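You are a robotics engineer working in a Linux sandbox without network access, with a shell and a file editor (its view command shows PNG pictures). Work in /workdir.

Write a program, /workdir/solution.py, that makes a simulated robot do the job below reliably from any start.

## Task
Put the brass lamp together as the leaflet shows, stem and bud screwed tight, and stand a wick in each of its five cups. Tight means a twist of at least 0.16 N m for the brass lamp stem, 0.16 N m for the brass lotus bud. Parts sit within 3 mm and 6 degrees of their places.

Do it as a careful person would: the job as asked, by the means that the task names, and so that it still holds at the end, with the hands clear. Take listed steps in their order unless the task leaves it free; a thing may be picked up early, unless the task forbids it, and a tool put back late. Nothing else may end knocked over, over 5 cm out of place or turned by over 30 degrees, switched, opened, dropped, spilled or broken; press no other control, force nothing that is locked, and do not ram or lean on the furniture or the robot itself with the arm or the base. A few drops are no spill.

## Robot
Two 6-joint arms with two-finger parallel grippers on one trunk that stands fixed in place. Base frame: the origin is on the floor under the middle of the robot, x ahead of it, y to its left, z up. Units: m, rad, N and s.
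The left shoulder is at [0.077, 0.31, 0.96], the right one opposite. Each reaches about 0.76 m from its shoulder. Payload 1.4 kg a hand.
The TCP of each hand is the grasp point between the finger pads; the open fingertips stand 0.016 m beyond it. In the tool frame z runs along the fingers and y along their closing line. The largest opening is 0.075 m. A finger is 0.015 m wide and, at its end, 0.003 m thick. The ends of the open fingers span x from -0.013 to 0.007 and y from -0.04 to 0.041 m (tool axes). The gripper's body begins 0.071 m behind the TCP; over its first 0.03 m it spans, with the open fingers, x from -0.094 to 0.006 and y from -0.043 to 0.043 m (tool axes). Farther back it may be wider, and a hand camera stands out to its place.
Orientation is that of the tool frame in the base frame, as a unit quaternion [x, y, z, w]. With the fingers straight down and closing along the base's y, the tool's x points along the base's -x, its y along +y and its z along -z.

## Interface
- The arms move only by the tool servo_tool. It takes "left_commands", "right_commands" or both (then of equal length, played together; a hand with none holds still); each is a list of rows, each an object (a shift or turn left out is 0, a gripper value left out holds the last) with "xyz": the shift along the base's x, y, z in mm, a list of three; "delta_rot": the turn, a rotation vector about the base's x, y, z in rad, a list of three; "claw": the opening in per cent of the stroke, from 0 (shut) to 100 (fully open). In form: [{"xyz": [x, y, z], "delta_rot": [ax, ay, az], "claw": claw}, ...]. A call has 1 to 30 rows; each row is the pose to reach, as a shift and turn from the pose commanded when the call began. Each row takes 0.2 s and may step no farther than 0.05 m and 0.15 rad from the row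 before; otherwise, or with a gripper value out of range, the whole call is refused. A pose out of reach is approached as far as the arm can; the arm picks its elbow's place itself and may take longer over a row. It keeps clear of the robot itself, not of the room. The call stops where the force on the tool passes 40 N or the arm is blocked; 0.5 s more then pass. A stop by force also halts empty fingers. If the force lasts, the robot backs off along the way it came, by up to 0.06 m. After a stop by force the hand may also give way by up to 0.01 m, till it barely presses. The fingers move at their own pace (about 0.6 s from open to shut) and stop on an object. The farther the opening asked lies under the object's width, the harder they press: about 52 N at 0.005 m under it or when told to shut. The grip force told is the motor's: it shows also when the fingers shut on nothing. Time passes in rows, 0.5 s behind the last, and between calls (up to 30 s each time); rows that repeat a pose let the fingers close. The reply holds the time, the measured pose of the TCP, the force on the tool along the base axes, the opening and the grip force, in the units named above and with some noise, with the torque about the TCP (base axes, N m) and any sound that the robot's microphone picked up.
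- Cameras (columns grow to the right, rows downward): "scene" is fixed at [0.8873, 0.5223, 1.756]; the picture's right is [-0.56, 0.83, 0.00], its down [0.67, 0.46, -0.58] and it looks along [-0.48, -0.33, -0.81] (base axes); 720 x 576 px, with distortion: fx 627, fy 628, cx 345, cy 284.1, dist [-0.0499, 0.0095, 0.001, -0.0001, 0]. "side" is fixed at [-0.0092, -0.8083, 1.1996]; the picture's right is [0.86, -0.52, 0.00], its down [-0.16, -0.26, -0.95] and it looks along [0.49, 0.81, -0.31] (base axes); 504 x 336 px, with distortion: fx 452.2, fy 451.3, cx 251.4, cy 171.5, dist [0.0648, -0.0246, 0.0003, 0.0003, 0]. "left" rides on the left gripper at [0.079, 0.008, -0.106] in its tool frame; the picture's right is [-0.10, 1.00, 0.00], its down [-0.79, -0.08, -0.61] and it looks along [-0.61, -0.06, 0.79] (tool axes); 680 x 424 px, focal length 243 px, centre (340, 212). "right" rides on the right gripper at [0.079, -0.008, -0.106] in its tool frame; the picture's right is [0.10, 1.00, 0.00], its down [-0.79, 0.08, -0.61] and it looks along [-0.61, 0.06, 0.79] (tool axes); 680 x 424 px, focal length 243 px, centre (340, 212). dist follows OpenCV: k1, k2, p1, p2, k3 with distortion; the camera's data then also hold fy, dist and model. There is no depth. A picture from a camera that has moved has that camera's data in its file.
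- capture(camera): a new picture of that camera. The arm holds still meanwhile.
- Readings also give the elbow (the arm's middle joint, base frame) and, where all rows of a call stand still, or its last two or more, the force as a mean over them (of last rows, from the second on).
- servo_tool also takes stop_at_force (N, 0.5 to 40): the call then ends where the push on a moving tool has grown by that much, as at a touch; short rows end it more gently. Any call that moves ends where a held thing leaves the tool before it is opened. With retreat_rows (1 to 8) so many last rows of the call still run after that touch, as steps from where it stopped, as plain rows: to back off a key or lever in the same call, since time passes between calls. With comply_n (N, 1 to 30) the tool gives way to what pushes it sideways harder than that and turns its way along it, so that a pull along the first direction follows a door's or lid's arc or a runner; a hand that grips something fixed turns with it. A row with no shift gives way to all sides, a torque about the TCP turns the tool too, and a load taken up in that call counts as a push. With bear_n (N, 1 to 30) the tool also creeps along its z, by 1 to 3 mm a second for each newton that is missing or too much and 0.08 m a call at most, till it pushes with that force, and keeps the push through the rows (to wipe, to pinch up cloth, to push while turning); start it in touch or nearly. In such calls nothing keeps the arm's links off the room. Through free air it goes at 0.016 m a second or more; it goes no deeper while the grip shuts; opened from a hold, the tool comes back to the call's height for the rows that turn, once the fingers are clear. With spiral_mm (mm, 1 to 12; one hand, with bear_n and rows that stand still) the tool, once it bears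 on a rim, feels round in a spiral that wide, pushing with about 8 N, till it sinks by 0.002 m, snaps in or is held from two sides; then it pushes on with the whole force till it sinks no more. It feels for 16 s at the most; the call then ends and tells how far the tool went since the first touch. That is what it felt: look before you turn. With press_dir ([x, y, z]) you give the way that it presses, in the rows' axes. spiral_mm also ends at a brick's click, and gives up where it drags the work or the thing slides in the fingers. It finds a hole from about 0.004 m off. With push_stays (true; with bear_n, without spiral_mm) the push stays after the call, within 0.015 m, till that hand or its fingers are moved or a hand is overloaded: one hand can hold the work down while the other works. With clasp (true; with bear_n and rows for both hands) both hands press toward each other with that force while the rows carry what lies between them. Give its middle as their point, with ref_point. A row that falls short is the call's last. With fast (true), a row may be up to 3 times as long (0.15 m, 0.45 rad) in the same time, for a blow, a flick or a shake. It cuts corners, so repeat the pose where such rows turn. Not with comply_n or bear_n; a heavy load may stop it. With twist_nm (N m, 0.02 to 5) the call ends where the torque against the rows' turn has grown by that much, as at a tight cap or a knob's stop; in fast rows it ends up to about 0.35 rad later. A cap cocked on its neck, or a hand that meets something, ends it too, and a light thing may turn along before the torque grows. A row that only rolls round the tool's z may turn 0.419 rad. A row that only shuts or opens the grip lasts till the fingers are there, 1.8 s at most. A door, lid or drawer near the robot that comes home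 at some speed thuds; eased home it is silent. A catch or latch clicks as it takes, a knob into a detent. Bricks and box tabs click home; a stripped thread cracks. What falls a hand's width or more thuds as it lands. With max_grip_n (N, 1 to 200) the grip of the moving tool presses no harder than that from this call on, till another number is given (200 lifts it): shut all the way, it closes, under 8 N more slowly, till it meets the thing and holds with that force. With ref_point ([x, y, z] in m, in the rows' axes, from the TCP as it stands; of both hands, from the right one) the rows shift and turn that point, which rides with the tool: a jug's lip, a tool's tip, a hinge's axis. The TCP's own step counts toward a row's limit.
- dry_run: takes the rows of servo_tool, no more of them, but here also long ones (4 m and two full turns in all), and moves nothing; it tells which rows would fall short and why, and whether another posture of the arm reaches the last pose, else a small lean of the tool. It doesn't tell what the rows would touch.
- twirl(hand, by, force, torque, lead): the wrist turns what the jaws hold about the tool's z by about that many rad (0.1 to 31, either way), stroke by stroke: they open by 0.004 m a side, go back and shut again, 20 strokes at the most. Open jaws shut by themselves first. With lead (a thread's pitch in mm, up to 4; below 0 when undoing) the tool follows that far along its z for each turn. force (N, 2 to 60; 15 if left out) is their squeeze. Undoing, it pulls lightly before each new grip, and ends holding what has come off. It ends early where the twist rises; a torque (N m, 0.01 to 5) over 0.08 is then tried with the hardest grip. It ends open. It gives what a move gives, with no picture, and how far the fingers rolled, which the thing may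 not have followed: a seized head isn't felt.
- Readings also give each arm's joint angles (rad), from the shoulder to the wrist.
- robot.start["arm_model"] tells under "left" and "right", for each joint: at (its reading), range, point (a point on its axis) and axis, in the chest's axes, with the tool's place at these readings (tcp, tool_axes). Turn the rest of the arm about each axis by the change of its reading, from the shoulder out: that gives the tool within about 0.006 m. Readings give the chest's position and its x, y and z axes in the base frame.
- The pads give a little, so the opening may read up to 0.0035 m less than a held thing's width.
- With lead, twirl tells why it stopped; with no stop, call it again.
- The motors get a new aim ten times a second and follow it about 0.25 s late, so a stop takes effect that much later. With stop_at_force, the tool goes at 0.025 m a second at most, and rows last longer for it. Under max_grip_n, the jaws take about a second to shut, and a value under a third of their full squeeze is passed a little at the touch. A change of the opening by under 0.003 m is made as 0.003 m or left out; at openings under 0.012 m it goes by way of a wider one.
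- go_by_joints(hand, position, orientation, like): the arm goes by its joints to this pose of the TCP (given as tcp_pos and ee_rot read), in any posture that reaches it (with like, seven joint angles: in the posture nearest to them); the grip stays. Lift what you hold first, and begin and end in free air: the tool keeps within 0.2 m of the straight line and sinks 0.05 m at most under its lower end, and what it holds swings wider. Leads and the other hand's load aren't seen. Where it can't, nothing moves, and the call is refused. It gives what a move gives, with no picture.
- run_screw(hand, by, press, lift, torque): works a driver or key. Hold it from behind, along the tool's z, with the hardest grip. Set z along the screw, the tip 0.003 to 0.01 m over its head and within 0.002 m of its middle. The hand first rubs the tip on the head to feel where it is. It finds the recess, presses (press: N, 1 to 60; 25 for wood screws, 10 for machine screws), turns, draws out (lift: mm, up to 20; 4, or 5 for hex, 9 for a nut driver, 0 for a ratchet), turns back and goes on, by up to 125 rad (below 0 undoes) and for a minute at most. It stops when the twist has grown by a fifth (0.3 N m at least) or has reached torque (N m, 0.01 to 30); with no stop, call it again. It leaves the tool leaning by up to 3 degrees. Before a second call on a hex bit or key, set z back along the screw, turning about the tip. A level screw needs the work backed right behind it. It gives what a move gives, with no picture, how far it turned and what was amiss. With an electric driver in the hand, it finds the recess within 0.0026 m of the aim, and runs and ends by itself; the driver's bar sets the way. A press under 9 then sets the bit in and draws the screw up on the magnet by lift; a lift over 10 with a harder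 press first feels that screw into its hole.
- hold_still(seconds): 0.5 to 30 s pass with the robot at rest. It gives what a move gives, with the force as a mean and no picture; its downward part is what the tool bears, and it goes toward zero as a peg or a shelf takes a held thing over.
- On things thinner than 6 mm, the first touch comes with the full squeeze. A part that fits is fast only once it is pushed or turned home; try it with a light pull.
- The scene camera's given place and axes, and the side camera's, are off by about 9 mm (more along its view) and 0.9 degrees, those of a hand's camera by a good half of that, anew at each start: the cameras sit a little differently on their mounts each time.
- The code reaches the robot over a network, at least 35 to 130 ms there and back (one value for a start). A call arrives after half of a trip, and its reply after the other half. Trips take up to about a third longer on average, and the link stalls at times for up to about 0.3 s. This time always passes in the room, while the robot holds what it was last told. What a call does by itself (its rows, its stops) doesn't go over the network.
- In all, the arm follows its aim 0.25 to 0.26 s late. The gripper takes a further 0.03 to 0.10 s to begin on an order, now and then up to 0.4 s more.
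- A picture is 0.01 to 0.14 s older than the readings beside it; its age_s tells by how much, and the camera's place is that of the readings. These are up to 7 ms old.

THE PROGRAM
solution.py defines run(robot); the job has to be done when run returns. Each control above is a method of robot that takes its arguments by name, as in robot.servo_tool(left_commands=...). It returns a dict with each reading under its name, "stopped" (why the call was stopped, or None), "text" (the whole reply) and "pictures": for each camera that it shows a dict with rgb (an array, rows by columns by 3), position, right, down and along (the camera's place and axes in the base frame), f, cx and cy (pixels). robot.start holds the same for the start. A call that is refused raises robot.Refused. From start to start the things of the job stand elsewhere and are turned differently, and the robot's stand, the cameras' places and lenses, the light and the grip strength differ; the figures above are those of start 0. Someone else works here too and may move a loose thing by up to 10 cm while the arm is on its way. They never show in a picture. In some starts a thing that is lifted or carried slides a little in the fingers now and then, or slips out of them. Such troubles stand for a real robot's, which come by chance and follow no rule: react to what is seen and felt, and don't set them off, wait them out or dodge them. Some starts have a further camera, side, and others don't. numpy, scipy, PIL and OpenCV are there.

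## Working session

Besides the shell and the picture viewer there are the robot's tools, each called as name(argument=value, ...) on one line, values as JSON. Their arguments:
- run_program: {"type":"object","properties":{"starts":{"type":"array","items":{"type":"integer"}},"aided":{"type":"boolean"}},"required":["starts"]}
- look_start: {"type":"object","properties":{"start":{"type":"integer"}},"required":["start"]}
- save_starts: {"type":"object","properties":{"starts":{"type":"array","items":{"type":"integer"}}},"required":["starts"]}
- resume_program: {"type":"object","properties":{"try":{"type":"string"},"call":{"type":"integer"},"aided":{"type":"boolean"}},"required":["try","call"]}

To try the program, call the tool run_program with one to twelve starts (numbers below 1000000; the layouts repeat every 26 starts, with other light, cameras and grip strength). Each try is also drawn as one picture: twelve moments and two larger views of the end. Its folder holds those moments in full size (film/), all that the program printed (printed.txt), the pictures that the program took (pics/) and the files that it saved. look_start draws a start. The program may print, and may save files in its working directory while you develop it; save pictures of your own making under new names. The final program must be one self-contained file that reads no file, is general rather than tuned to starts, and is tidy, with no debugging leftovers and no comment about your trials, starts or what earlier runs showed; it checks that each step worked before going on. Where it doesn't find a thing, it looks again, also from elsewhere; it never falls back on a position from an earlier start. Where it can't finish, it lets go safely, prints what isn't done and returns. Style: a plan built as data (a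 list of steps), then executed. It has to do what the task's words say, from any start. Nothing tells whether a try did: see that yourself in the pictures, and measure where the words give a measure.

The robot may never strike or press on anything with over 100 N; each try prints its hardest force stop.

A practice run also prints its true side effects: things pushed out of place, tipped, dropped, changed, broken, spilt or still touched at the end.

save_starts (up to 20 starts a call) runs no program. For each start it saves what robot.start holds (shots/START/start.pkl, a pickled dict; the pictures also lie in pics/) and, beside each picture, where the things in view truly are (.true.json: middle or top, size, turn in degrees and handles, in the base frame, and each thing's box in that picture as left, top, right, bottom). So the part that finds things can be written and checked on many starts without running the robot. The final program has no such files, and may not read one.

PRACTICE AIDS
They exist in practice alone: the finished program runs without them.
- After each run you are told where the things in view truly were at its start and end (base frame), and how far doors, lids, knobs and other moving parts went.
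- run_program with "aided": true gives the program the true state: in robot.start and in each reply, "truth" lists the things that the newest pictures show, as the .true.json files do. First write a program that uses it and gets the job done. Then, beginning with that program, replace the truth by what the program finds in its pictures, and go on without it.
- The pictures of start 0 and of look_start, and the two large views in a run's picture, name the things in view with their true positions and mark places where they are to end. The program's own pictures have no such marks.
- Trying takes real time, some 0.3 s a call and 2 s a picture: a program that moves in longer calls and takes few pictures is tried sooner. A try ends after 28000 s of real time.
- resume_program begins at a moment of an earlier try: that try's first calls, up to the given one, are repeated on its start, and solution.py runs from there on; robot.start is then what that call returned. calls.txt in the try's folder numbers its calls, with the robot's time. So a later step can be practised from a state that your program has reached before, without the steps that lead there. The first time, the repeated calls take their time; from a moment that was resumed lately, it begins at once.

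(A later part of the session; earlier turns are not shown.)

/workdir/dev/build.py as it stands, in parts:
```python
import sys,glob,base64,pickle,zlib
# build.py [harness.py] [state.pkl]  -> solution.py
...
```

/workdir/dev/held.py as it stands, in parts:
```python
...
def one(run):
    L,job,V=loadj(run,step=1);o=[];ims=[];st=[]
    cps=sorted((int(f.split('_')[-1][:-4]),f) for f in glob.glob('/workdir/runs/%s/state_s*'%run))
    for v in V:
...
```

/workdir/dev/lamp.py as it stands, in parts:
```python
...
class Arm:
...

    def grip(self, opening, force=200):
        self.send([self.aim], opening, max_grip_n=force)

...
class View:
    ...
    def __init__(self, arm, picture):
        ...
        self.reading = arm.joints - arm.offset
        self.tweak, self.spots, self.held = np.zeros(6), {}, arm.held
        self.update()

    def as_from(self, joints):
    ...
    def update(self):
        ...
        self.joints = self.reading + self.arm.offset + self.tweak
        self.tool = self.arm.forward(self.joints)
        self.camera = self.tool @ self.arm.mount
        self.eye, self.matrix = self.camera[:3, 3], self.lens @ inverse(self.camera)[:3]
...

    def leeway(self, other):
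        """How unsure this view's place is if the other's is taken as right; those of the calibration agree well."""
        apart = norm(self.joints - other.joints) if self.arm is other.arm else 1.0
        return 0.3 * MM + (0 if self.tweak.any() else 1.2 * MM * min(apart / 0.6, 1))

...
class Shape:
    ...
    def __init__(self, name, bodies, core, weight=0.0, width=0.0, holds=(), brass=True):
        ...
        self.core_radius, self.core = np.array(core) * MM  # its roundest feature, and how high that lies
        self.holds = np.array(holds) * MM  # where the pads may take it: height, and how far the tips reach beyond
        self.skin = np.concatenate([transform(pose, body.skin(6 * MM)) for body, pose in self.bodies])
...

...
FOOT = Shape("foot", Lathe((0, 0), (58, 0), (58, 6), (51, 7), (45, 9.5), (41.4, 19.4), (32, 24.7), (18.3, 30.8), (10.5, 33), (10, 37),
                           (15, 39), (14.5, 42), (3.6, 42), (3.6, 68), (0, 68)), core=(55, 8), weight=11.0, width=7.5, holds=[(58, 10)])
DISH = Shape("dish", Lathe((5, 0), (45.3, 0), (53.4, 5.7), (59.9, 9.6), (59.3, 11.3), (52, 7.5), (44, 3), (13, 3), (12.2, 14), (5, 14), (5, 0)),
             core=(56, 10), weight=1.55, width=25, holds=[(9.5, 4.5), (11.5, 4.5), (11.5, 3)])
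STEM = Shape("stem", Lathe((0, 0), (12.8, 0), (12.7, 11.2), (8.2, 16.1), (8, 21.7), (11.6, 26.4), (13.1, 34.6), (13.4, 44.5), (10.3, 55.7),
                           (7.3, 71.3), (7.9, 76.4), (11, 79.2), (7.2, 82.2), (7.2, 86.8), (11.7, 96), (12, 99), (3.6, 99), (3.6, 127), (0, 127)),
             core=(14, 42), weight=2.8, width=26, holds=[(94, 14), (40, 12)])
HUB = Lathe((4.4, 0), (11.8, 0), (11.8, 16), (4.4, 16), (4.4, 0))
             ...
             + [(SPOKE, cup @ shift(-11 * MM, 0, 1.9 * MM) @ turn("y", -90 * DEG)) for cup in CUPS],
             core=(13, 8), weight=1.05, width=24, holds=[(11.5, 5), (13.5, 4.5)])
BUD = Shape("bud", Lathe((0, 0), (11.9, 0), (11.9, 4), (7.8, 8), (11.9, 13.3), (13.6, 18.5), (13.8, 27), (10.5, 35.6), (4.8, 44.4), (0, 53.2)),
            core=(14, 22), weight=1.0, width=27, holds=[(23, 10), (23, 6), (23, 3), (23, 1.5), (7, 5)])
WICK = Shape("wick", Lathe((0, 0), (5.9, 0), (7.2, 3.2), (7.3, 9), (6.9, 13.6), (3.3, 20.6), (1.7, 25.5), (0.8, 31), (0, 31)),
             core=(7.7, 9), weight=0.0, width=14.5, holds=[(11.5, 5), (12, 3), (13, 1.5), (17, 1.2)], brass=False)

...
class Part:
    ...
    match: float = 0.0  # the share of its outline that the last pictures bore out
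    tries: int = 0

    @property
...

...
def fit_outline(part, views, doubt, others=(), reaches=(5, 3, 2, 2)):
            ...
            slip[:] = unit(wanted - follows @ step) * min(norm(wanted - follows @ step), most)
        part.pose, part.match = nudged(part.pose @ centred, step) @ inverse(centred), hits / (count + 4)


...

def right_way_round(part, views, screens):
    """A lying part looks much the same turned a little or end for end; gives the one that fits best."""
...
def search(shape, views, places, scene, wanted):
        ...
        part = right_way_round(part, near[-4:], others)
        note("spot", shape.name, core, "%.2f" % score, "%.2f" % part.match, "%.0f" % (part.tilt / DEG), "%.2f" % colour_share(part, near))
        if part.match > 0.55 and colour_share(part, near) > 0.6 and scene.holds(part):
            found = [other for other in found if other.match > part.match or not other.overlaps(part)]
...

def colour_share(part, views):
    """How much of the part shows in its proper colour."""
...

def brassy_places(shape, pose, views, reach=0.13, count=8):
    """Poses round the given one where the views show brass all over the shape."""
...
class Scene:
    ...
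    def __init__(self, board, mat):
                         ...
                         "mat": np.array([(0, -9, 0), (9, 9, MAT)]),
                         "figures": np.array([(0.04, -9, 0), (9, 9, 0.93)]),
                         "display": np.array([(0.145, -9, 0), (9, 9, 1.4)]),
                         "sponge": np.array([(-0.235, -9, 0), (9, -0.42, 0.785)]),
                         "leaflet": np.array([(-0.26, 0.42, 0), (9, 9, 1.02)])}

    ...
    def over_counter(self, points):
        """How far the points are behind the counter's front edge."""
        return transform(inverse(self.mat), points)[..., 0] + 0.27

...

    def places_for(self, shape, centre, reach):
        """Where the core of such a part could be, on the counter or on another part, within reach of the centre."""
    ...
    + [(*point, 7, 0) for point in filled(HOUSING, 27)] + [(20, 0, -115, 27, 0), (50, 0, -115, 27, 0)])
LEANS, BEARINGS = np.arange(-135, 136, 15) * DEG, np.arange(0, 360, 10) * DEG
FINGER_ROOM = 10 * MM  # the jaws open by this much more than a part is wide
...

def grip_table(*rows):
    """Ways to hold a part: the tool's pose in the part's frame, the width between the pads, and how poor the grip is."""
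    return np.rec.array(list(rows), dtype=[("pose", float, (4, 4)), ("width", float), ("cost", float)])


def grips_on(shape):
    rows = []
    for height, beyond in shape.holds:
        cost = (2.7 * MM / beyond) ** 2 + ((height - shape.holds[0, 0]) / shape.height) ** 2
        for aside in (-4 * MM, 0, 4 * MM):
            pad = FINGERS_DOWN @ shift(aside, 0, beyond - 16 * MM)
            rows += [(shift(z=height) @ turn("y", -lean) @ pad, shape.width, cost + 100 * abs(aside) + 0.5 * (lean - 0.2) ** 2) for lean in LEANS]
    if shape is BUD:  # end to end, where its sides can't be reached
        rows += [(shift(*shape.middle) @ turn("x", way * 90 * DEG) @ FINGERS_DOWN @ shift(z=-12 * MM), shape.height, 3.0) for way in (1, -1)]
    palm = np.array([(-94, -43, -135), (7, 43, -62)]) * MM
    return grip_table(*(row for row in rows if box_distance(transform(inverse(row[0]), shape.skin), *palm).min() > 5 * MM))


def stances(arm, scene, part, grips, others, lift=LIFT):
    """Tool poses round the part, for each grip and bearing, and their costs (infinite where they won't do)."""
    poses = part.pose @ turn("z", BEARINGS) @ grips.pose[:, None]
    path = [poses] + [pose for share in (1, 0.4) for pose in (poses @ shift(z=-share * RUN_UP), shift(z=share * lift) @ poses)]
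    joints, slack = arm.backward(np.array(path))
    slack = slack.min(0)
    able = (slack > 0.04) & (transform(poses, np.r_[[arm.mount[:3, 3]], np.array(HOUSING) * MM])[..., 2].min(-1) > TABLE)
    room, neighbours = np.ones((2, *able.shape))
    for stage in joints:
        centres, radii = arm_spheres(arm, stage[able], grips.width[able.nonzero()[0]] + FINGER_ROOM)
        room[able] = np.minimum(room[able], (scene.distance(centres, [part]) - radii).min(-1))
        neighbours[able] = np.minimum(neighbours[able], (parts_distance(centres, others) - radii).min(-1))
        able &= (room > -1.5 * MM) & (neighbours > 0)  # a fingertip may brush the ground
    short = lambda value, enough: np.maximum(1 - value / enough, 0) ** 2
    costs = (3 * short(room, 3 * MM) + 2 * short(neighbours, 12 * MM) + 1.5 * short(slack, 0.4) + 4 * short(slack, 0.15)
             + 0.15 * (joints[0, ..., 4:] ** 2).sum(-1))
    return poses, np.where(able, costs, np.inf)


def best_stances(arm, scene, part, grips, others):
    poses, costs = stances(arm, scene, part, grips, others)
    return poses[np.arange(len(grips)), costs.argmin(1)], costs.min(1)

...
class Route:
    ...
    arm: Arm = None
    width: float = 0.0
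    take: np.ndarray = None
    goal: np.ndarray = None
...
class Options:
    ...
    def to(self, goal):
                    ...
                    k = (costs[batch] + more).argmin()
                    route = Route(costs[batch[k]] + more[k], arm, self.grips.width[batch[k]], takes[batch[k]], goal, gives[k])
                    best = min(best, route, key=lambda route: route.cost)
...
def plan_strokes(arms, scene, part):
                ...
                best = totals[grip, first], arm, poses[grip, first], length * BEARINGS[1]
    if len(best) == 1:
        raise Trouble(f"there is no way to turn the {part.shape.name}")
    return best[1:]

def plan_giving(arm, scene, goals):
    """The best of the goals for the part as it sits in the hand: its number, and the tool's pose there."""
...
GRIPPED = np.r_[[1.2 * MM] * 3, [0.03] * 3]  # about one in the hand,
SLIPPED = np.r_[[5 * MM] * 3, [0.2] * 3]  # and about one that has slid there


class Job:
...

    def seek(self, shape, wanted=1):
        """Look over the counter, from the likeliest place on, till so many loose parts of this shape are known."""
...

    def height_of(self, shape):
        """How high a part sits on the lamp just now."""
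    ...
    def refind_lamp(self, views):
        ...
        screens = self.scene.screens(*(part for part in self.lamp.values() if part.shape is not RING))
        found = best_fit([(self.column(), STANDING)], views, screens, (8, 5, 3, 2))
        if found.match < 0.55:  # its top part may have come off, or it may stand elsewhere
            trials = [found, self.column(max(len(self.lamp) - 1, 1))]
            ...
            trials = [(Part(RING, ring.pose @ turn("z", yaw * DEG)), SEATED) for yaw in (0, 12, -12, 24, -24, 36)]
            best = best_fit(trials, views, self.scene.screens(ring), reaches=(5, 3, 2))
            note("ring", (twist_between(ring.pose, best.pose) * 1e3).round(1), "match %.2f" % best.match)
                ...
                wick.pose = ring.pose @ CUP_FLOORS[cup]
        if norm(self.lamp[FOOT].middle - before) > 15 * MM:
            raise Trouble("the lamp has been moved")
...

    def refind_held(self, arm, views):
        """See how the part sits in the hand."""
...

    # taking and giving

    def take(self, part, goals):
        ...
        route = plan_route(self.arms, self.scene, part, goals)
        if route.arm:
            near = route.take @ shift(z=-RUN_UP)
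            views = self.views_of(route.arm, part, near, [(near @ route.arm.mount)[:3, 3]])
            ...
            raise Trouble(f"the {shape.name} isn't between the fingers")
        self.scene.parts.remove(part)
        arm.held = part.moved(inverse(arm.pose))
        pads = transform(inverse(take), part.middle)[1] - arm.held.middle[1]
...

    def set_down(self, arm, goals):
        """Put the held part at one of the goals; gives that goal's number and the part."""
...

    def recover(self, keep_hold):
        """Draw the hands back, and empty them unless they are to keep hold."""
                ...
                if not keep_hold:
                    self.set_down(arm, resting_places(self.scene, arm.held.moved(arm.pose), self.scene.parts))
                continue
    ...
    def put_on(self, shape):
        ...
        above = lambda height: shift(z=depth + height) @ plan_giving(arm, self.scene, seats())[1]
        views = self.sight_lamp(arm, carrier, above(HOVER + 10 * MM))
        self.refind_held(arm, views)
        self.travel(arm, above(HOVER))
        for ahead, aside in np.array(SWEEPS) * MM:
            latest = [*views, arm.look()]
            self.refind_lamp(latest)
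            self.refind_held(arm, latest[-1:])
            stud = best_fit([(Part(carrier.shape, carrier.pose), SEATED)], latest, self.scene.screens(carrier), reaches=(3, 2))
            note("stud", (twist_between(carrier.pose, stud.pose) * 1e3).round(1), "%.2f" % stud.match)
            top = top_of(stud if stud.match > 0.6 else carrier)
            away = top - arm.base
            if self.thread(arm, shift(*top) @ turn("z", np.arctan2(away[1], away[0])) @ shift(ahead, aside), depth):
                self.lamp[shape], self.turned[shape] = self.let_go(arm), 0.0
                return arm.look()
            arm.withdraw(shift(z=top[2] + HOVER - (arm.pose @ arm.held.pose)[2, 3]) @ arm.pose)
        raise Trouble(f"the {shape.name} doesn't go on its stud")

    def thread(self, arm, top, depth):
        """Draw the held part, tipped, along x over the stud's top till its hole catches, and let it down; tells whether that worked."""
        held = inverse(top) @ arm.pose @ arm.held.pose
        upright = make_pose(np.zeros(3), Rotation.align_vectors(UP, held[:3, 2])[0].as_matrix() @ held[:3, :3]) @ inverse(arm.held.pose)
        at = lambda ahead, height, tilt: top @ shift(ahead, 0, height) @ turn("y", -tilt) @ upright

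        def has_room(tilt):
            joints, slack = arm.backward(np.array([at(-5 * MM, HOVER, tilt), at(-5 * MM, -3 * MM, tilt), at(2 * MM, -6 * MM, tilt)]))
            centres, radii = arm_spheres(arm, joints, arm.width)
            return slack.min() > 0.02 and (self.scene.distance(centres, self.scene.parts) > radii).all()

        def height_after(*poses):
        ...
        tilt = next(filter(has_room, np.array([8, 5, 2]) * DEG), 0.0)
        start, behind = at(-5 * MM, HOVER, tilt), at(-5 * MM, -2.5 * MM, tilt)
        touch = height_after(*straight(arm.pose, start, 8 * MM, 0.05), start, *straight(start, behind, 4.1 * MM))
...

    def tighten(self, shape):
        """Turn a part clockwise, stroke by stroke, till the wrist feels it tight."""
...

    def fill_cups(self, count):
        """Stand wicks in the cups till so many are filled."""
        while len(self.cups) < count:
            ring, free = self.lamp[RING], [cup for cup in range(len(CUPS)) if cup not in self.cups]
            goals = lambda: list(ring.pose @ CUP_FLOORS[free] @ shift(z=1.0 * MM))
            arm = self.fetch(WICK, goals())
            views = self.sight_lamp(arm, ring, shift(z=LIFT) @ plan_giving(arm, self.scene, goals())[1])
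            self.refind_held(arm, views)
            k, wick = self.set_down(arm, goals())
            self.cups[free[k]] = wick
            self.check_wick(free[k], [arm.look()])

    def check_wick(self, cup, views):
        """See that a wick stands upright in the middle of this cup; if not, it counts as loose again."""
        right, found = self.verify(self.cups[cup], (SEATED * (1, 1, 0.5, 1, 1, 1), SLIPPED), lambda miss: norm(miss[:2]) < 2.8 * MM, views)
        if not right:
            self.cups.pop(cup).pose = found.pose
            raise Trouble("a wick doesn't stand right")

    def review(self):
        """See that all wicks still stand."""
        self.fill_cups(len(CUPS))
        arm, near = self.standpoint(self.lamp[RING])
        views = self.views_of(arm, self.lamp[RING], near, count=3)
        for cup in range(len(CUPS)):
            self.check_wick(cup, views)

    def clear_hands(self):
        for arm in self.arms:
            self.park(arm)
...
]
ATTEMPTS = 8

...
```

View /workdir/v/a.png

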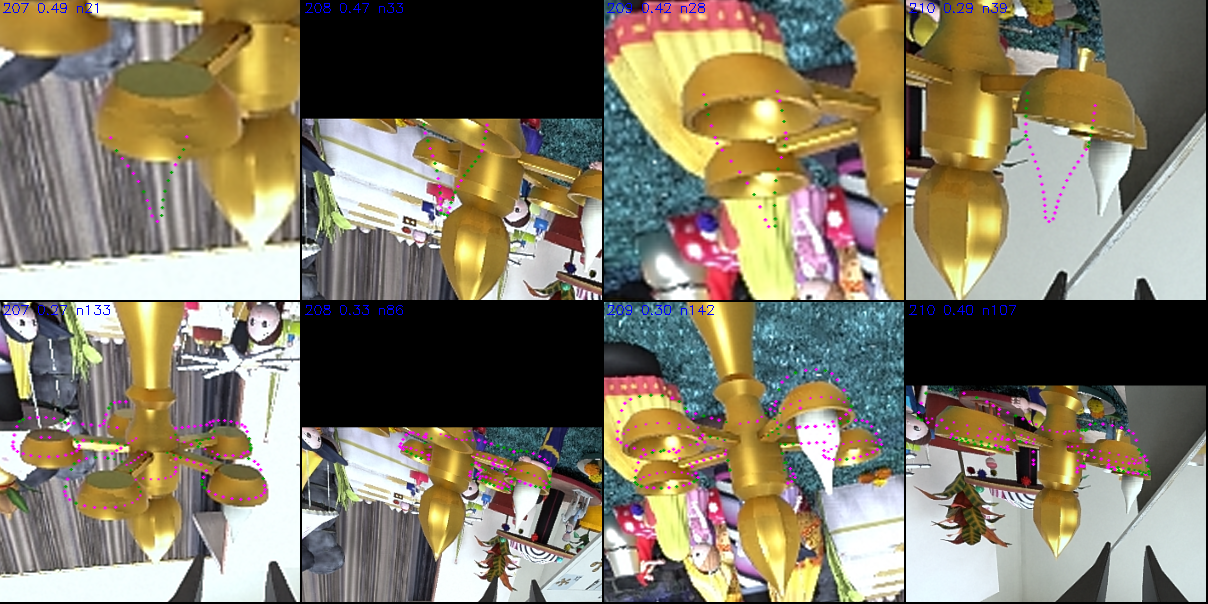

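```bash
cd /workdir/dev; export OMP_NUM_THREADS=1 OPENBLAS_NUM_THREADS=1; cat > t2.py <<'E'
from off import *
SCH=dict(old=(8,5,3,2),std=(11,8,6,4,3,2,2),long=(16,12,9,6,4,3,2),xl=(16,12,9,7,5,4,3,2,2))
def one(s):
    run='023_start%d'%s;res={}
    L,job,V=loadj(run,step=1)
    cps=sorted((int(f.split('_')[-1][:-4]),f) for f in glob.glob('/workdir/runs/%s/state_s*'%run))
    lines=[l for l in open('../runs/%s/out.txt'%run) if '] lamp ' in l]
    step=None;k=0
    for l in open('../runs/%s/out.txt'%run):
        if 'STEP' in l: step=l
        if '] lamp ' not in l or 'tight' in step: continue
        I=eval(l[l.rindex('['):]);vs=[V[i] for i in I];n=int(l.split()[0][1:-1])
        j=hz()[1](open([f for c,f in cps if c<n][-1],'rb').read(),None)[1]
        S=j.scene;screens=[p for p in S.screens(*(p for p in j.lamp.values() if p.shape is not RING)) if not(vs[-1].held and p.shape is vs[-1].held.shape)]
        for nm,rs in SCH.items():
            p=best_fit([(j.column(),STANDING)],vs,screens,rs);res.setdefault(('col',nm),[]).append(p.match)
            if RING in j.lamp and nm!='old':
                R=j.lamp[RING];T=[t for v in vs for t in v.truth or [] if 'ring' in t['name']]
                if T:
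                    r=best_fit([(Part(RING,shift(*transform(p.pose,.155*UP))@turn('z',(T[-1]['yaw']-18+4)*DEG)),SEATED)],vs,S.screens(R),rs);res.setdefault(('ring',nm),[]).append(r.match)
    return res
from multiprocessing import Pool
A={}
for o in Pool(2).imap(one,(1,2,8,9,12,14,20,3,4)):
    for k,v in o.items(): A.setdefault(k,[]).extend(v)
for k,v in A.items():
    best=np.max([w for q,w in A.items() if q[0]==k[0]],0);print(k,len(v),'%.3f'%np.mean(v),(best-v>.05).sum(),(best-v>.15).sum(),np.sort(v)[:10].round(2))
E
time python t2.py
```

```text
multiprocessing.pool.RemoteTraceback: 
"""
Traceback (most recent call last):
  File "/workdir/dev/t2.py", line 14, in one
    S=j.scene;screens=[p for p in S.screens(*(p for p in j.lamp.values() if p.shape is not RING)) if not(vs[-1].held and p.shape is vs[-1].held.shape)]
                                                                                                                         ^^^^^^^
AttributeError: 'Board' object has no attribute 'shape'
"""

The above exception was the direct cause of the following exception:

Traceback (most recent call last):
  File "/workdir/dev/t2.py", line 24, in <module>
    for o in Pool(2).imap(one,(1,2,8,9,12,14,20,3,4)):
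             ~~~~~~~~~~~~^^^^^^^^^^^^^^^^^^^^^^^^^^^^
AttributeError: 'Board' object has no attribute 'shape'

real	0m2.075s
user	0m3.246s
sys	0m0.259s
```

```bash
cd /workdir/dev; export OMP_NUM_THREADS=1 OPENBLAS_NUM_THREADS=1; sed -i "s/and p.shape is vs\[-1\]/and getattr(p,'shape',0) is vs[-1]/" t2.py; time python t2.py
```

```text
('col', 'old') 287 0.820 25 15 [0.23 0.28 0.33 0.35 0.38 0.39 0.39 0.4  0.4  0.41]
('col', 'std') 287 0.835 6 1 [0.28 0.34 0.34 0.39 0.4  0.4  0.42 0.42 0.42 0.43]
('col', 'long') 287 0.835 9 2 [0.27 0.28 0.33 0.34 0.37 0.41 0.41 0.42 0.42 0.42]
('col', 'xl') 287 0.835 6 2 [0.27 0.3  0.33 0.34 0.35 0.4  0.4  0.42 0.42 0.43]
('ring', 'std') 186 0.830 10 3 [0.46 0.46 0.46 0.47 0.48 0.5  0.54 0.55 0.55 0.55]
('ring', 'long') 186 0.836 7 0 [0.42 0.44 0.45 0.47 0.49 0.49 0.5  0.56 0.58 0.59]
('ring', 'xl') 186 0.839 0 0 [0.46 0.48 0.49 0.51 0.54 0.54 0.54 0.56 0.6  0.64]
real	2m30.328s
user	4m51.357s
sys	0m2.256s
```

```bash
cd /workdir/dev; export OMP_NUM_THREADS=1 OPENBLAS_NUM_THREADS=1; cat > ed.py <<'E'
def sub(f,a,b):
    import glob
    f=glob.glob('/workdir/dev/src/%s*'%f)[0];s=open(f).read();assert s.count(a)==1,(f,a,s.count(a));open(f,'w').write(s.replace(a,b))
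def between(f,a,z,b):
    "replace from the start of a up to the start of z"
    import glob
    f=glob.glob('/workdir/dev/src/%s*'%f)[0];s=open(f).read();assert s.count(a)==1,(f,a,s.count(a));i=s.index(a);j=s.index(z,i+1);open(f,'w').write(s[:i]+b+s[j:])
E
python - <<'E'
from ed import *
# views can be aligned
sub('20','''        self.tweak, self.spots, self.held = np.zeros(6), {}, arm.held
''','''        self.tweak, self.spots, self.held = np.zeros(6), {}, arm.held
        self.slip, self.anchor = np.zeros(3), None
''')
sub('20','''        self.tool = self.arm.forward(self.joints)
''','''        self.tool = shift(*-self.slip) @ self.arm.forward(self.joints)
''')
sub('20','''    def leeway(self, other):
''','''    def align(self, slip, anchor):
        """Move the view, which saw a thing shifted by slip, so that it agrees with the anchor."""
        self.slip, self.anchor = self.slip + slip, anchor
        self.update()

    def leeway(self, other):
''')
sub('20','''(0 if self.tweak.any() else 1.2''','''(0 if self.tweak.any() or self.anchor is other else 1.2''')
sub('40','''    tries: int = 0
''','''    slips: np.ndarray = None  # how far each of them saw it shifted
    tries: int = 0
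''')
sub('40','''        part.pose, part.match = nudged(part.pose @ centred, step) @ inverse(centred), hits / (count + 4)
''','''        part.pose, part.match, part.slips = nudged(part.pose @ centred, step) @ inverse(centred), hits / (count + 4), slips
''')
# grips with their own opening
sub('40','''# where the pads may take it: height, and how far the tips reach beyond''','''# where the pads may take it: height, how far the tips reach beyond, and opening''')
sub('40','holds=[(58, 10)]','holds=[(58, 10, 18)]')
sub('40','holds=[(9.5, 4.5), (11.5, 4.5), (11.5, 3)]','holds=[(9.5, 4.5, 35), (11.5, 4.5, 35), (11.5, 3, 35)]')
sub('40','holds=[(94, 14), (40, 12)]','holds=[(94, 14, 36), (40, 12, 36)]')
sub('40','holds=[(11.5, 5), (13.5, 4.5)]','holds=[(11.5, 5, 34), (13.5, 4.5, 34)]')
sub('40',''' holds=[(23, 10), (23, 6), (23, 3), (23, 1.5), (7, 5)])''','''
            holds=[(23, 10, 37), (23, 6, 37), (23, 3, 37), (23, 1.5, 37), (7, 5, 35), (5, 4, 30)])''')
sub('40',''' holds=[(11.5, 5), (12, 3), (13, 1.5), (17, 1.2)], brass=False)''',''' brass=False,
             holds=[(11.5, 5, 24), (12, 3, 24), (13, 1.5, 24), (17, 1.2, 24), (14, 3, 20)])''')
sub('50','''    def places_for(self''','''    def settled(self, part):
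        """The part's pose, set exactly on the ground if it seems to rest there."""
        lowest = part.skin[part.skin[:, 2].argmin()]
        drop = lowest[2] - self.ground(lowest)
        return shift(z=-drop if abs(drop) < 4 * MM else 0) @ part.pose

    def places_for(self''')
sub('50','np.array([(0.04, -9, 0), (9, 9, 0.93)])','np.array([(0.037, -9, 0), (9, 9, 0.93)])')
sub('50','np.array([(0.145, -9, 0), (9, 9, 1.4)])','np.array([(0.141, -9, 0), (9, 9, 1.4)])')
sub('50','[(-0.235, -9, 0), (9, -0.42, 0.785)]','[(-0.239, -9, 0), (9, -0.42, 0.785)]')
sub('50','[(-0.26, 0.42, 0), (9, 9, 1.02)]','[(-0.264, 0.42, 0), (9, 9, 1.02)]')
sub('50','[..., 0] + 0.27','[..., 0] + 0.274')
between('60','def grip_table','def best_stances','''def grip_table(*rows):
    """Ways to hold a part: the tool's pose in the part's frame, how far the jaws open round it, and how poor the grip is."""
    return np.rec.array(list(rows), dtype=[("pose", float, (4, 4)), ("opening", float), ("cost", float)])


def grips_on(shape):
    rows = []
    for aside in (-4 * MM, 0, 4 * MM):
        pads = lambda beyond: FINGERS_DOWN @ shift(aside, 0, beyond - 16 * MM)
        for height, beyond, opening in shape.holds:
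            cost = (2.7 * MM / beyond) ** 2 + ((height - shape.holds[0, 0]) / shape.height) ** 2 + 100 * abs(aside)
            for lean in LEANS:
                pose = shift(z=height) @ turn("y", -lean) @ pads(beyond)
                facing = unit(transform(pose, EYE) - shape.middle)[2]  # seen along its axis or from below, it is hard to make out
                unseen = 3 * max(facing, 0) ** 16 * (shape in (BUD, WICK)) + 8 * max(-facing - 0.5, 0)
                rows.append((pose, opening, cost + unseen + 0.5 * (lean - 0.2) ** 2))
        if shape is BUD:  # end to end, where its sides can't be reached
            rows += [(shift(*shape.middle) @ turn("x", way * 90 * DEG) @ pads(4 * MM), shape.height + FINGER_ROOM, 3 + 300 * abs(aside))
                     for way in (1, -1)]
    palm = np.array([(-94, -43, -135), (7, 43, -62)]) * MM
    return grip_table(*(row for row in rows if box_distance(transform(inverse(row[0]), shape.skin), *palm).min() > 5 * MM))


def stances(arm, scene, part, grips, others, lift=LIFT):
    """Tool poses round the part, for each grip and bearing, and their costs (infinite where they won't do)."""
    poses = part.pose @ turn("z", BEARINGS) @ grips.pose[:, None]
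    path = [poses] + [pose for share in (1, 0.4) for pose in (poses @ shift(z=-share * RUN_UP), shift(z=share * lift) @ poses)]
    joints, slack = arm.backward(np.array(path))
    slack = slack.min(0)
    able = (slack > 0.04) & (transform(poses, np.r_[[EYE], np.array(HOUSING) * MM])[..., 2].min(-1) > TABLE)
    room, neighbours = np.ones((2, *able.shape))
    for stage in joints:
        centres, radii = arm_spheres(arm, stage[able], grips.opening[able.nonzero()[0]])
        raised = centres + 2.5 * MM * UP  # a fingertip may brush the ground
        room[able] = np.minimum(room[able], (scene.distance(raised, [part]) - radii - MM).min(-1))
        neighbours[able] = np.minimum(neighbours[able], (parts_distance(centres, others) - radii).min(-1))
        able &= (room > 0) & (neighbours > 0)
    short = lambda value, enough: np.maximum(1 - value / enough, 0) ** 2
    costs = (6 * short(room, 4.2 * MM) + 2 * short(neighbours, 12 * MM) + 1.5 * short(slack, 0.4) + 4 * short(slack, 0.15)
             + 0.15 * (joints[0, ..., 4:] ** 2).sum(-1))
    return poses, np.where(able, costs, np.inf)


''')
sub('60','''LEANS, BEARINGS''','''EYE = np.array([79, 0, -106]) * MM  # about where a hand's camera sits
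LEANS, BEARINGS''')
sub('60','    width: float = 0.0\n','    opening: float = 0.0\n')
sub('60','self.grips.width[batch[k]]','self.grips.opening[batch[k]]')
between('60','def plan_giving','    if len(best) == 1:\n        raise Trouble(f"the {arm.held','''def plan_giving(arm, scene, goals, drop=4 * MM):
    """The best of the goals for the part as it sits in the hand: its number, the tool's pose there, and how much higher that holds it."""
    grips, best = grip_table((inverse(arm.held.pose), arm.width + FINGER_ROOM, 0.0)), (np.inf,)
    for k, goal in enumerate(goals):
        for rise in np.arange(0, drop + 1e-6, MM):  # the fingers may need it let go a little higher
            poses, costs = best_stances(arm, scene, Part(arm.held.shape, shift(z=rise) @ goal), grips, scene.parts)
            if costs[0] + rise / (1.5 * MM) < best[0]:
                best = costs[0] + rise / (1.5 * MM), k, poses[0], rise
''')
sub('10','''    def grip(self, opening''','''    def placing(self, goal):
        """The tool pose that brings the held part's axis onto the goal's with the least turn."""
        held = self.pose @ self.held.pose
        swing = Rotation.align_vectors(goal[:3, 2], held[:3, 2])[0].as_matrix()
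        return make_pose(goal[:3, 3], swing @ held[:3, :3]) @ inverse(self.held.pose)

    def grip(self, opening''')
# the job
sub('70','''SLIPPED = np.r_[[5 * MM] * 3, [0.2] * 3]  # and about one that has slid there
''','''SLID = np.r_[3 * MM, 0.5 * MM, 3 * MM, 0.03, 0.1, 0.03]  # about one that has slid there, in the tool's axes,
ASKEW = np.r_[[5 * MM] * 3, [0.2] * 3]  # and about one that may sit wrongly
FAR_REACHES = (16, 12, 9, 7, 5, 4, 3, 2, 2)  # pixels, to find the edges of the lamp from afar
''')
between('70','    def seek(self','    def height_of','''    def seek(self, shape):
        """The loose parts of this shape; if none is known, look over the counter and the lamp, from the likeliest place on."""
        scene, views = self.scene, []
        likeliest = transform(scene.board.pose, PEG + (0.04, 0, 0)) if self.last_seen is None else self.last_seen
        spots = transform(scene.board.pose, grid((-0.13, -0.27, 0), (0.13, 0.39, 0), 0.13).reshape(-1, 3))
        marks = [Part(WICK, shift(*spot[:2], scene.ground(spot))) for spot in (likeliest, *spots)]
        marks += [self.lamp[tray] for tray in (DISH, RING) if tray in self.lamp]
        for mark in sorted(marks, key=lambda mark: norm(mark.middle - likeliest)):
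            if self.loose(shape):
                break
            with suppress(Trouble):
                views = views[-6:] + self.views_from_above(mark, lowest=0.87 if STEM in self.lamp else 0.93)
                scene.parts += search(shape, views, scene.places_for(shape, mark.middle, 0.1), scene, 1)
            note("seek", shape.name, mark.middle, [(p.middle, round(p.match, 2)) for p in self.loose(shape)])
        self.last_seen = None
        if not self.loose(shape):
            raise Trouble(f"the {shape.name} wasn't found")
        return self.loose(shape)

    def forget(self, part):
        self.scene.parts.remove(part)
        self.last_seen = part.middle

    def fitted(self, part, views):
        """A loose part as the views show it near its known place; its match is 0 if its colour is wrong."""
        trials, screens = [(Part(part.shape, part.pose), ANYHOW)], self.scene.screens(part)
        if part.tilt < 12 * DEG:
            yaw = np.arctan2(part.pose[1, 0], part.pose[0, 0])
            trials.insert(0, (Part(part.shape, shift(*part.pose[:3, 3]) @ turn("z", yaw)), STANDING))
        found = right_way_round(best_fit(trials, views, screens), views, screens)
        note("refind", part.shape.name, (twist_between(part.pose, found.pose) * 1e3).round(1), "tilt %.0f match %.2f colour %.2f" % (found.tilt / DEG, found.match, colour_share(found, views, screens)), [v.id for v in views])
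        found.match *= colour_share(found, views, screens) > 0.6
        return found

    def refind(self, part, found, views):
        """Take over where a loose part was found, or search round it; if it has gone far, the step has to begin again."""
        scene, shape, before = self.scene, part.shape, part.middle
        self.forget(part)
        if found.match < 0.7:
            near = search(shape, views, scene.places_for(shape, before, 0.12), scene, 1)
            if near and (near[0].match > found.match + 0.1 or found.match < 0.5):
                found = near[0]
        if found.match < 0.5:
            raise Trouble(f"the {shape.name} is no longer there")
        part.pose, part.match, self.last_seen = found.pose, found.match, None
        scene.parts.append(part)
        if norm(part.middle - before) > 15 * MM:
            raise Trouble(f"the {shape.name} has been moved")

    def sight(self, arm, part, near):
        """Look at a loose part from two sides round the pose near, and from two more if it isn't plain; gives the views."""
        views = []
        for _ in range(2):
            views += self.views_of(arm, part, near, [(near @ arm.mount)[:3, 3], *(view.eye for view in views)])
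            found = self.fitted(part, views)
            if found.match > 0.75:
                break
        self.refind(part, found, views)
        part.pose = self.scene.settled(part)
        return views

''')
sub('70','views, screens, (8, 5, 3, 2))\n        if found.match < 0.55','views, screens, FAR_REACHES)\n        if found.match < 0.55')
sub('70','views, screens, (8, 5, 3, 2))','views, screens)')
between('70','''            best = best_fit(trials, views, self.scene.screens(ring)''','''        if norm(self.lamp[FOOT].middle - before)''','''            found = best_fit(trials[:1], views, self.scene.screens(ring), FAR_REACHES)
            if found.match < 0.8:
                found = best_fit(trials, views, self.scene.screens(ring), FAR_REACHES)
            note("ring", (twist_between(ring.pose, found.pose) * 1e3).round(1), "match %.2f" % found.match)
            ring.pose, ring.match = found.pose, found.match
            for cup, wick in self.cups.items():
                wick.pose = ring.pose @ CUP_FLOORS[cup]
        for view, slip in zip(views, found.slips):
            view.align(slip, views[-1])
''')
between('70','    def refind_held','    # taking and giving','''    def refind_held(self, arm, view):
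        """See how the part sits in the hand; it may have swung or slid between the pads."""
        tool, screens = view.tool, self.scene.screens()
        found = best_fit([(arm.held.moved(tool), GRIPPED)], [view], screens, (6, 4, 3, 2))
        if found.match < 0.8:
            doubt = SLID[:, None] * np.kron(np.eye(2), tool[:3, :3].T)
            slid = best_fit([(arm.held.moved(tool @ turn("y", swing * DEG)), doubt) for swing in (0, 7, -7, 14, -14, 22, -22, 32, -32)],
                            [view], screens)
            found = slid if slid.match > max(0.75, found.match + 0.15) else found
        note("held", found.shape.name, (twist_between(tool @ arm.held.pose @ shift(*found.shape.middle), found.pose @ shift(*found.shape.middle)) * 1e3).round(1), "match %.2f" % found.match, "w %.1f" % (arm.width * 1e3), [view.id])
        if found.match > 0.5:
            arm.held = found.moved(inverse(tool))

''')
between('70','''        if route.arm:
            near = route.take''','        self.scene.parts.remove(part)\n        arm.held = part.moved','''        arm, near = (route.arm, route.take @ shift(z=-RUN_UP)) if route.arm else self.standpoint(part)
        views = self.sight(arm, part, near)
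        route = plan_route(self.arms, self.scene, part, goals)
        if not route.arm:
            raise Trouble(f"the {shape.name} is out of reach")
        arm, planned = route.arm, part.pose
        note("route", shape.name, arm.name, "%.1f" % route.cost, (inverse(part.pose) @ route.take)[:3, 2:].T.ravel().round(3), "%.0f" % (route.opening * 1e3), "relay" * all(route.goal is not goal for goal in goals))
        self.travel(arm, route.take @ shift(z=-RUN_UP), route.opening)
        views.append(arm.look())
        if best_fit([(Part(shape, planned), SEATED)], views[-1:], self.scene.screens(part)).match < 0.4:  # it may just have been moved
            views = views[-1:]
        self.refind(part, self.fitted(part, views), views)
        take = part.pose @ inverse(planned) @ route.take
        arm.approach(take, -RUN_UP * take[:3, 2])
        arm.grip(0, 5 if shape is WICK else 8 if route.opening > 0.05 else 200)
        note("gripped", shape.name, "%.1f" % (arm.width * 1e3), (twist_between(take, arm.pose) * 1e3).round(1))
        if not 0.25 * route.opening < arm.width < route.opening - 3 * MM:
            raise Trouble(f"the {shape.name} isn't between the fingers")
''')
between('70','    def set_down','    def recover','''    def set_down(self, arm, goals, drop, views=()):
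        """Put the held part at one of the goals (a function that lists them); gives that goal's number and the part.

        Views are given where the goals lie on the lamp.
        """
        k, pose, rise = plan_giving(arm, self.scene, goals(), drop)
        self.travel(arm, shift(z=LIFT) @ pose)
        view = arm.look()
        if views:
            self.refind_lamp([*views, view])
        self.refind_held(arm, view)
        pose = arm.placing(shift(z=rise) @ goals()[k])
        above = shift(z=8 * MM) @ pose
        asked = arm.approach(above, (LIFT - 8 * MM) * UP)
        arm.follow(straight(above, pose, 3 * MM) + (asked - above))
        note("down", (twist_between(pose, arm.pose) * 1e3).round(1), "rise %.1f" % (1e3 * rise))
        self.check_hold(arm)
        if views and arm.pose[2, 3] > pose[2, 3] + 4 * MM:
            raise Trouble(f"the {arm.held.shape.name} doesn't go down")
        return k, self.let_go(arm)

    def lay_aside(self, arm, places):
        return self.set_down(arm, lambda: places, 12 * MM)[1]

    def fetch(self, shape, goals):
        """Get a part into a hand that can put it at one of the goals, by way of resting places if need be; gives that arm."""
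        for arm in self.arms:
            if arm.held:
                return arm
        if all(part.tries >= 4 for part in self.loose(shape)):  # what is known of them may be wrong
            for part in self.loose(shape):
                self.forget(part)
        part = min(self.seek(shape), key=lambda part: (part.tries, part.middle[2] < 0.87, part.tilt < 30 * DEG, part.middle[1]))
        part.tries += 1
        for _ in range(3):
            route = self.take(part, goals)
            if any(route.goal is goal for goal in goals):
                return route.arm
            part = self.lay_aside(route.arm, [route.goal])
        raise Trouble(f"no grip on the {shape.name} will do")

''')
sub('70','self.set_down(arm, resting_places(','self.lay_aside(arm, resting_places(')
between('70','''        views = self.sight_lamp(arm, carrier, above''','''        def has_room''','''        views = self.sight_lamp(arm, carrier, above(HOVER + 10 * MM))
        self.refind_held(arm, views[-1])
        self.travel(arm, above(HOVER))

        def stud_top():
            latest = [*views, arm.look()]
            self.refind_lamp(latest)
            self.refind_held(arm, latest[-1])
            stud = best_fit([(Part(carrier.shape, carrier.pose), SEATED)], latest, self.scene.screens(carrier), reaches=(4, 3, 2))
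            note("stud", (twist_between(carrier.pose, stud.pose) * 1e3).round(1), "%.2f" % stud.match, ((arm.pose @ arm.held.pose)[:3, 3] - top_of(stud)).round(4) * 1e3)
            return top_of(stud if stud.match > 0.6 else carrier)

        for ahead, aside in np.array(SWEEPS) * MM:
            top = stud_top()
            away = top - arm.base
            sunk = self.thread(arm, shift(*top) @ turn("z", np.arctan2(away[1], away[0])) @ shift(ahead, aside), depth)
            if sunk and norm(stud_top()[:2] - (arm.pose @ arm.held.pose)[:2, 3]) < 6 * MM:
                self.lamp[shape], self.turned[shape] = self.let_go(arm), 0.0
                return arm.look()
            arm.withdraw(shift(z=top[2] + HOVER - (arm.pose @ arm.held.pose)[2, 3]) @ arm.pose)
        raise Trouble(f"the {shape.name} doesn't go on its stud")

    def thread(self, arm, top, depth):
        """Draw the held part, tipped, along x over the stud's top till its hole catches, and let it down; tells whether it sank."""
        upright = inverse(top) @ arm.placing(top)
        at = lambda ahead, height, tilt: top @ shift(ahead, 0, height) @ turn("y", -tilt) @ upright

''')
between('70','''        start, behind = at(''','''    def tighten''','''        start, behind = at(-5 * MM, HOVER, tilt), at(-5 * MM, -3.5 * MM, tilt)
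        touch = height_after(*straight(arm.pose, start, 8 * MM, 0.05), start, *straight(start, behind, 4.3 * MM))
        beyond, level = at(2 * MM, touch - 4.5 * MM, tilt), at(1.5 * MM, touch - 6 * MM, 0)
        height = height_after(*straight(behind, beyond, 3.3 * MM), *straight(beyond, level, 4 * MM, 0.04), at(0, touch - 7 * MM, 0))
        if height > touch - 2 * MM or arm.held.shape in THREADS:
            return height < touch - 2 * MM
        return height_after(*straight(arm.pose, shift(z=-depth - height - 4 * MM) @ arm.pose, 4 * MM)) < touch - depth + 6 * MM

    def verify(self, part, sits_right, views):
        """Whether a part on the lamp sits right, by these views or else by fresh ones; gives also the part as it was seen."""
        nearest = min(self.arms, key=lambda arm: norm(arm.pose[:3, 3] - part.middle))
        arm, near = (nearest, nearest.pose) if norm(nearest.pose[:3, 3] - part.middle) < 0.12 else self.standpoint(part)
        for again in (False, True):
            if again:
                arm, near = self.standpoint(part)
                views = self.views_of(arm, part, near, count=3)
            views = self.sight_lamp(arm, part, near, views)
            found = best_fit([(Part(part.shape, part.pose), doubt) for doubt in (SEATED, ASKEW)], views, self.scene.screens(part))
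            note("seat", part.shape.name, ((found.middle - part.middle) * 1e3).round(1), "tilt %.1f match %.2f" % (found.tilt / DEG, found.match), [v.id for v in views])
            if found.tilt < 6 * DEG and sits_right(found.middle - part.middle, found.match):
                return True, found
        return False, found

    def mount(self, shape):
        """Put a part on its stud, unless it is there, and see that it sits right; if not, it counts as loose again."""
        views = [] if shape in self.lamp else [self.put_on(shape)]
        right, found = self.verify(self.lamp[shape], lambda miss, match: norm(miss) < 5 * MM and match > 0.5, views)
        if not right and (self.turned[shape] == 0 or found.match < 0.5):
            self.lamp.pop(shape).pose = found.pose
            raise Trouble(f"the {shape.name} doesn't sit right")

''')
between('70','    def fill_cups','    def clear_hands','''    def fill_cups(self, count):
        """Stand wicks in the cups till so many are filled."""
        while len(self.cups) < count:
            ring, free = self.lamp[RING], [cup for cup in range(len(CUPS)) if cup not in self.cups]
            goals = lambda: list(ring.pose @ CUP_FLOORS[free] @ shift(z=1.0 * MM))
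            arm = self.fetch(WICK, goals())
            free = [cup for cup, goal in zip(free, goals()) if parts_distance(goal[None, :3, 3], self.loose(WICK)) > 12 * MM]
            views = self.sight_lamp(arm, ring, shift(z=LIFT) @ plan_giving(arm, self.scene, goals())[1])
            self.refind_held(arm, views[-1])
            k, wick = self.set_down(arm, goals, 4 * MM, views)
            self.cups[free[k]] = wick
            self.check_wick(free[k], [arm.look()], 2.3 * MM)

    def check_wick(self, cup, views, leeway):
        """See that a wick stands upright in the middle of this cup; if not, it counts as loose again."""
        right, found = self.verify(self.cups[cup], lambda miss, match: norm(miss[:2]) < leeway and match > 0.7, views)
        if not right:
            self.cups.pop(cup).pose = found.pose
            raise Trouble("a wick doesn't stand right")

    def review(self):
        """See that all wicks still stand."""
        self.fill_cups(len(CUPS))
        arm, near = self.standpoint(self.lamp[RING])
        views = self.views_of(arm, self.lamp[RING], near, count=3)
        for cup in range(len(CUPS)):
            self.check_wick(cup, views, 2.7 * MM)

''')
sub('70','ATTEMPTS = 8','ATTEMPTS = 12')
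between('50','def colour_share','def brassy_places','''def colour_share(part, views, screens):
    """How much of the part shows in its proper colour, where nothing hides it."""
    shares = [[0.0]]
    for view in views:
        points = part.skin[::len(part.skin) // 150 + 1]
        sights = points[:, None] + (view.eye - points)[:, None] * np.geomspace(0.03, 0.7, 12)[:, None]
        pixels = view.project(points[parts_distance(sights, screens).min(1) > 0])
        shares.append(sample(view.likeness[part.shape.brass], pixels)[view.shows(pixels)])
    return np.concatenate(shares).mean()


''')
sub('50','"%.2f" % colour_share(part, near))','"%.2f" % colour_share(part, near, others))')
sub('50','colour_share(part, near) > 0.6','colour_share(part, near, others) > 0.6')
E
python build.py lib; cat fake.py
```

```text
# logic test: kinematic robot, oracle vision.  fake.py [layouts]
from pl import *
import traceback
def play(n,verbose=False,setup=None):
    rng=np.random.default_rng(n);W=scene_of(n,rng);L,arms,V=load('007_start8');log=[];st=dict(t=0.,pics=0,hand=None,turn=0,plan=0)
    lamp.note=lambda *w:log.append(' '.join(map(str,w)))
    lamp.print=lambda *w:log.append('PRINT '+' '.join(map(str,w)))
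    if setup: setup(W)
    job=Job.__new__(Job);rob=arms['left'].robot
    for h in('left','right'): rob.start['pictures'][h]=dict(rob.start['pictures'][h],rgb=np.zeros((424,680,3),np.uint8))
    Job.__init__(job,rob)
    def setj(a,q):
        for _ in range(4): a.motors=a.motors+q-a.joints
        a.aim=a.motors.copy()
    def run(a,path,opening=None):
        if not len(path): return
        st['t']+=.2*len(path)+.8;before=a.pose;setj(a,path[-1])
        if opening is not None: a.width=opening
        a.moment=np.zeros(3)
        if st['hand'] and st['hand'][0] is a:
            p=st['hand'][1];p.pose=a.pose@st['hand'][2]
            if not a.held: st['turn']+=abs(twist_between(before,a.pose)[5]);a.moment[2]=.4*(st['turn']>THREADS.get(p.shape,0))
    def grip(a,opening,force=200):
        st['t']+=1.5
        if opening==0:
            p=min(W.parts,key=lambda p:p.distance(a.pose[None,:3,3]+a.pose[None,:3,2]*.008)[0]+.1*norm(p.middle-a.pose[:3,3]));st['hand']=(a,p,inverse(a.pose)@p.pose);a.width=p.shape.width if a.width<.06 else p.shape.height
        else:
            if st['hand'] and st['hand'][0] is a:
                p=st['hand'][1];foot=W.parts[[q.shape for q in W.parts].index(FOOT)]
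                if p.shape is not WICK and norm((p.pose-foot.pose)[:2,3])<.01: p.pose=shift(*foot.pose[:2,3],TABLE+SEATS[p.shape]+LEAD*max(THREADS.get(p.shape,0)-st['turn'],0))@make_pose((0,0,0),p.pose[:3,:3])
                st['hand']=None
            a.width=opening
    def look(a):
        st['t']+=.3;st['pics']+=1;v=View(a,a.picture);v.id=st['pics'];return v
    def fit(part,views,doubt,others=(),reaches=None):
        sh=FOOT if part.shape.name=='lamp' else part.shape
        q=min([p for p in W.parts if p.shape is sh],key=lambda p:norm(p.pose[:3,3]-part.pose[:3,3]))
        d=norm(q.pose[:3,3]-part.pose[:3,3]);part.match=.9*(d<.012)
        if d<.012:
            if sh is RING and abs((twist_between(part.pose,q.pose)[5]+.628)%1.2566-.628)>.15: part.match=.3
            part.pose=shift(*(q.pose[:3,3]-part.pose[:3,3]+rng.normal(0,.0003,3)))@part.pose
    def survey(j):
        j.scene=Scene(W.board.pose,W.mat);j.scene.parts=[Part(p.shape,p.pose.copy(),.9) for p in W.parts if p.shape not in HIDE];st['t']+=50
        setj(j.arms[0],j.arms[0].backward(tool_pose(.22,.36,1,0,.1))[0]);setj(j.arms[1],j.arms[1].backward(tool_pose(*SURVEY['right'][-1]))[0])
    def search(shape,views,places,scene,wanted):
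        return [Part(shape,p.pose.copy(),.9) for p in W.parts if p.shape is shape and norm(places-transform(p.pose,shape.core*UP)).min()<.005 and all(norm(q.middle-p.middle)>.01 for q in scene.parts)][:wanted]
    Arm.run,Arm.grip,Arm.look=run,grip,look;Arm.trim=lambda a,x:None;Arm.bear=lambda a,x,o=None:o and grip(a,o)
    lamp.fit_outline,lamp.search,lamp.colour_share=fit,search,lambda *a:1.
    t=time.time();ok=True
    for title,act,*args in PLAN:
        log.append('STEP '+title+' t=%.0f'%st['t']);st['turn']=0
        try: ok=carry_out(job,title,survey if act is Job.survey else act,*args)
        except Exception: log.append(traceback.format_exc());ok=False;print(log[-1])
        if not ok: break
    o='%2d %s sim %.0f pics %d cpu %.0f relays %d'%(n,'ok' if ok else 'FAIL '+title,st['t'],st['pics'],time.time()-t,sum('relay' in l for l in log))+''.join('\n      '+l for l in dict.fromkeys(log) if l.startswith('PRINT'))
    open('/tmp/fake%d.txt'%n,'w').write('\n'.join(log));return o
HIDE=[SH[k] for k in os.environ.get('HIDE','').split()]
if __name__=='__main__':
    from multiprocessing import Pool
    for o in Pool(2).imap(play,[int(a) for a in sys.argv[1:]] or range(26)): print(o,flush=True)
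```

```bash
cd /workdir/dev; export OMP_NUM_THREADS=1 OPENBLAS_NUM_THREADS=1; sed -i 's/part.match=.9\*(d<.012)/part.match=.9*(d<.012);part.slips=np.zeros((len(views),3))/' fake.py; grep -n "mat" pl.py | head; timeout 570 python fake.py 3 4 22 2 18 9 13 19 17 14 1 0 2>&1 | cut -c1-200
```

```text
 3 FAIL stand the bud on the stem sim 632 pics 94 cpu 99 relays 0
      PRINT stand the bud on the stem: the bud isn't between the fingers
 4 ok sim 1012 pics 157 cpu 41 relays 1
22 ok sim 1223 pics 223 cpu 40 relays 2
 2 ok sim 944 pics 149 cpu 36 relays 0
18 ok sim 1057 pics 181 cpu 33 relays 0
 9 FAIL stand wick 5 in a cup sim 1107 pics 196 cpu 67 relays 1
      PRINT stand wick 1 in a cup: the wick is out of reach
      PRINT stand wick 5 in a cup: the wick is out of reach
13 ok sim 997 pics 153 cpu 36 relays 0
19 ok sim 1015 pics 157 cpu 53 relays 2
17 ok sim 1027 pics 177 cpu 35 relays 1
14 FAIL stand wick 5 in a cup sim 1145 pics 202 cpu 48 relays 0
      PRINT stand wick 1 in a cup: the wick is out of reach
      PRINT stand wick 5 in a cup: the wick is out of reach
 1 ok sim 1004 pics 159 cpu 48 relays 1
 0 ok sim 1148 pics 203 cpu 52 relays 2
```

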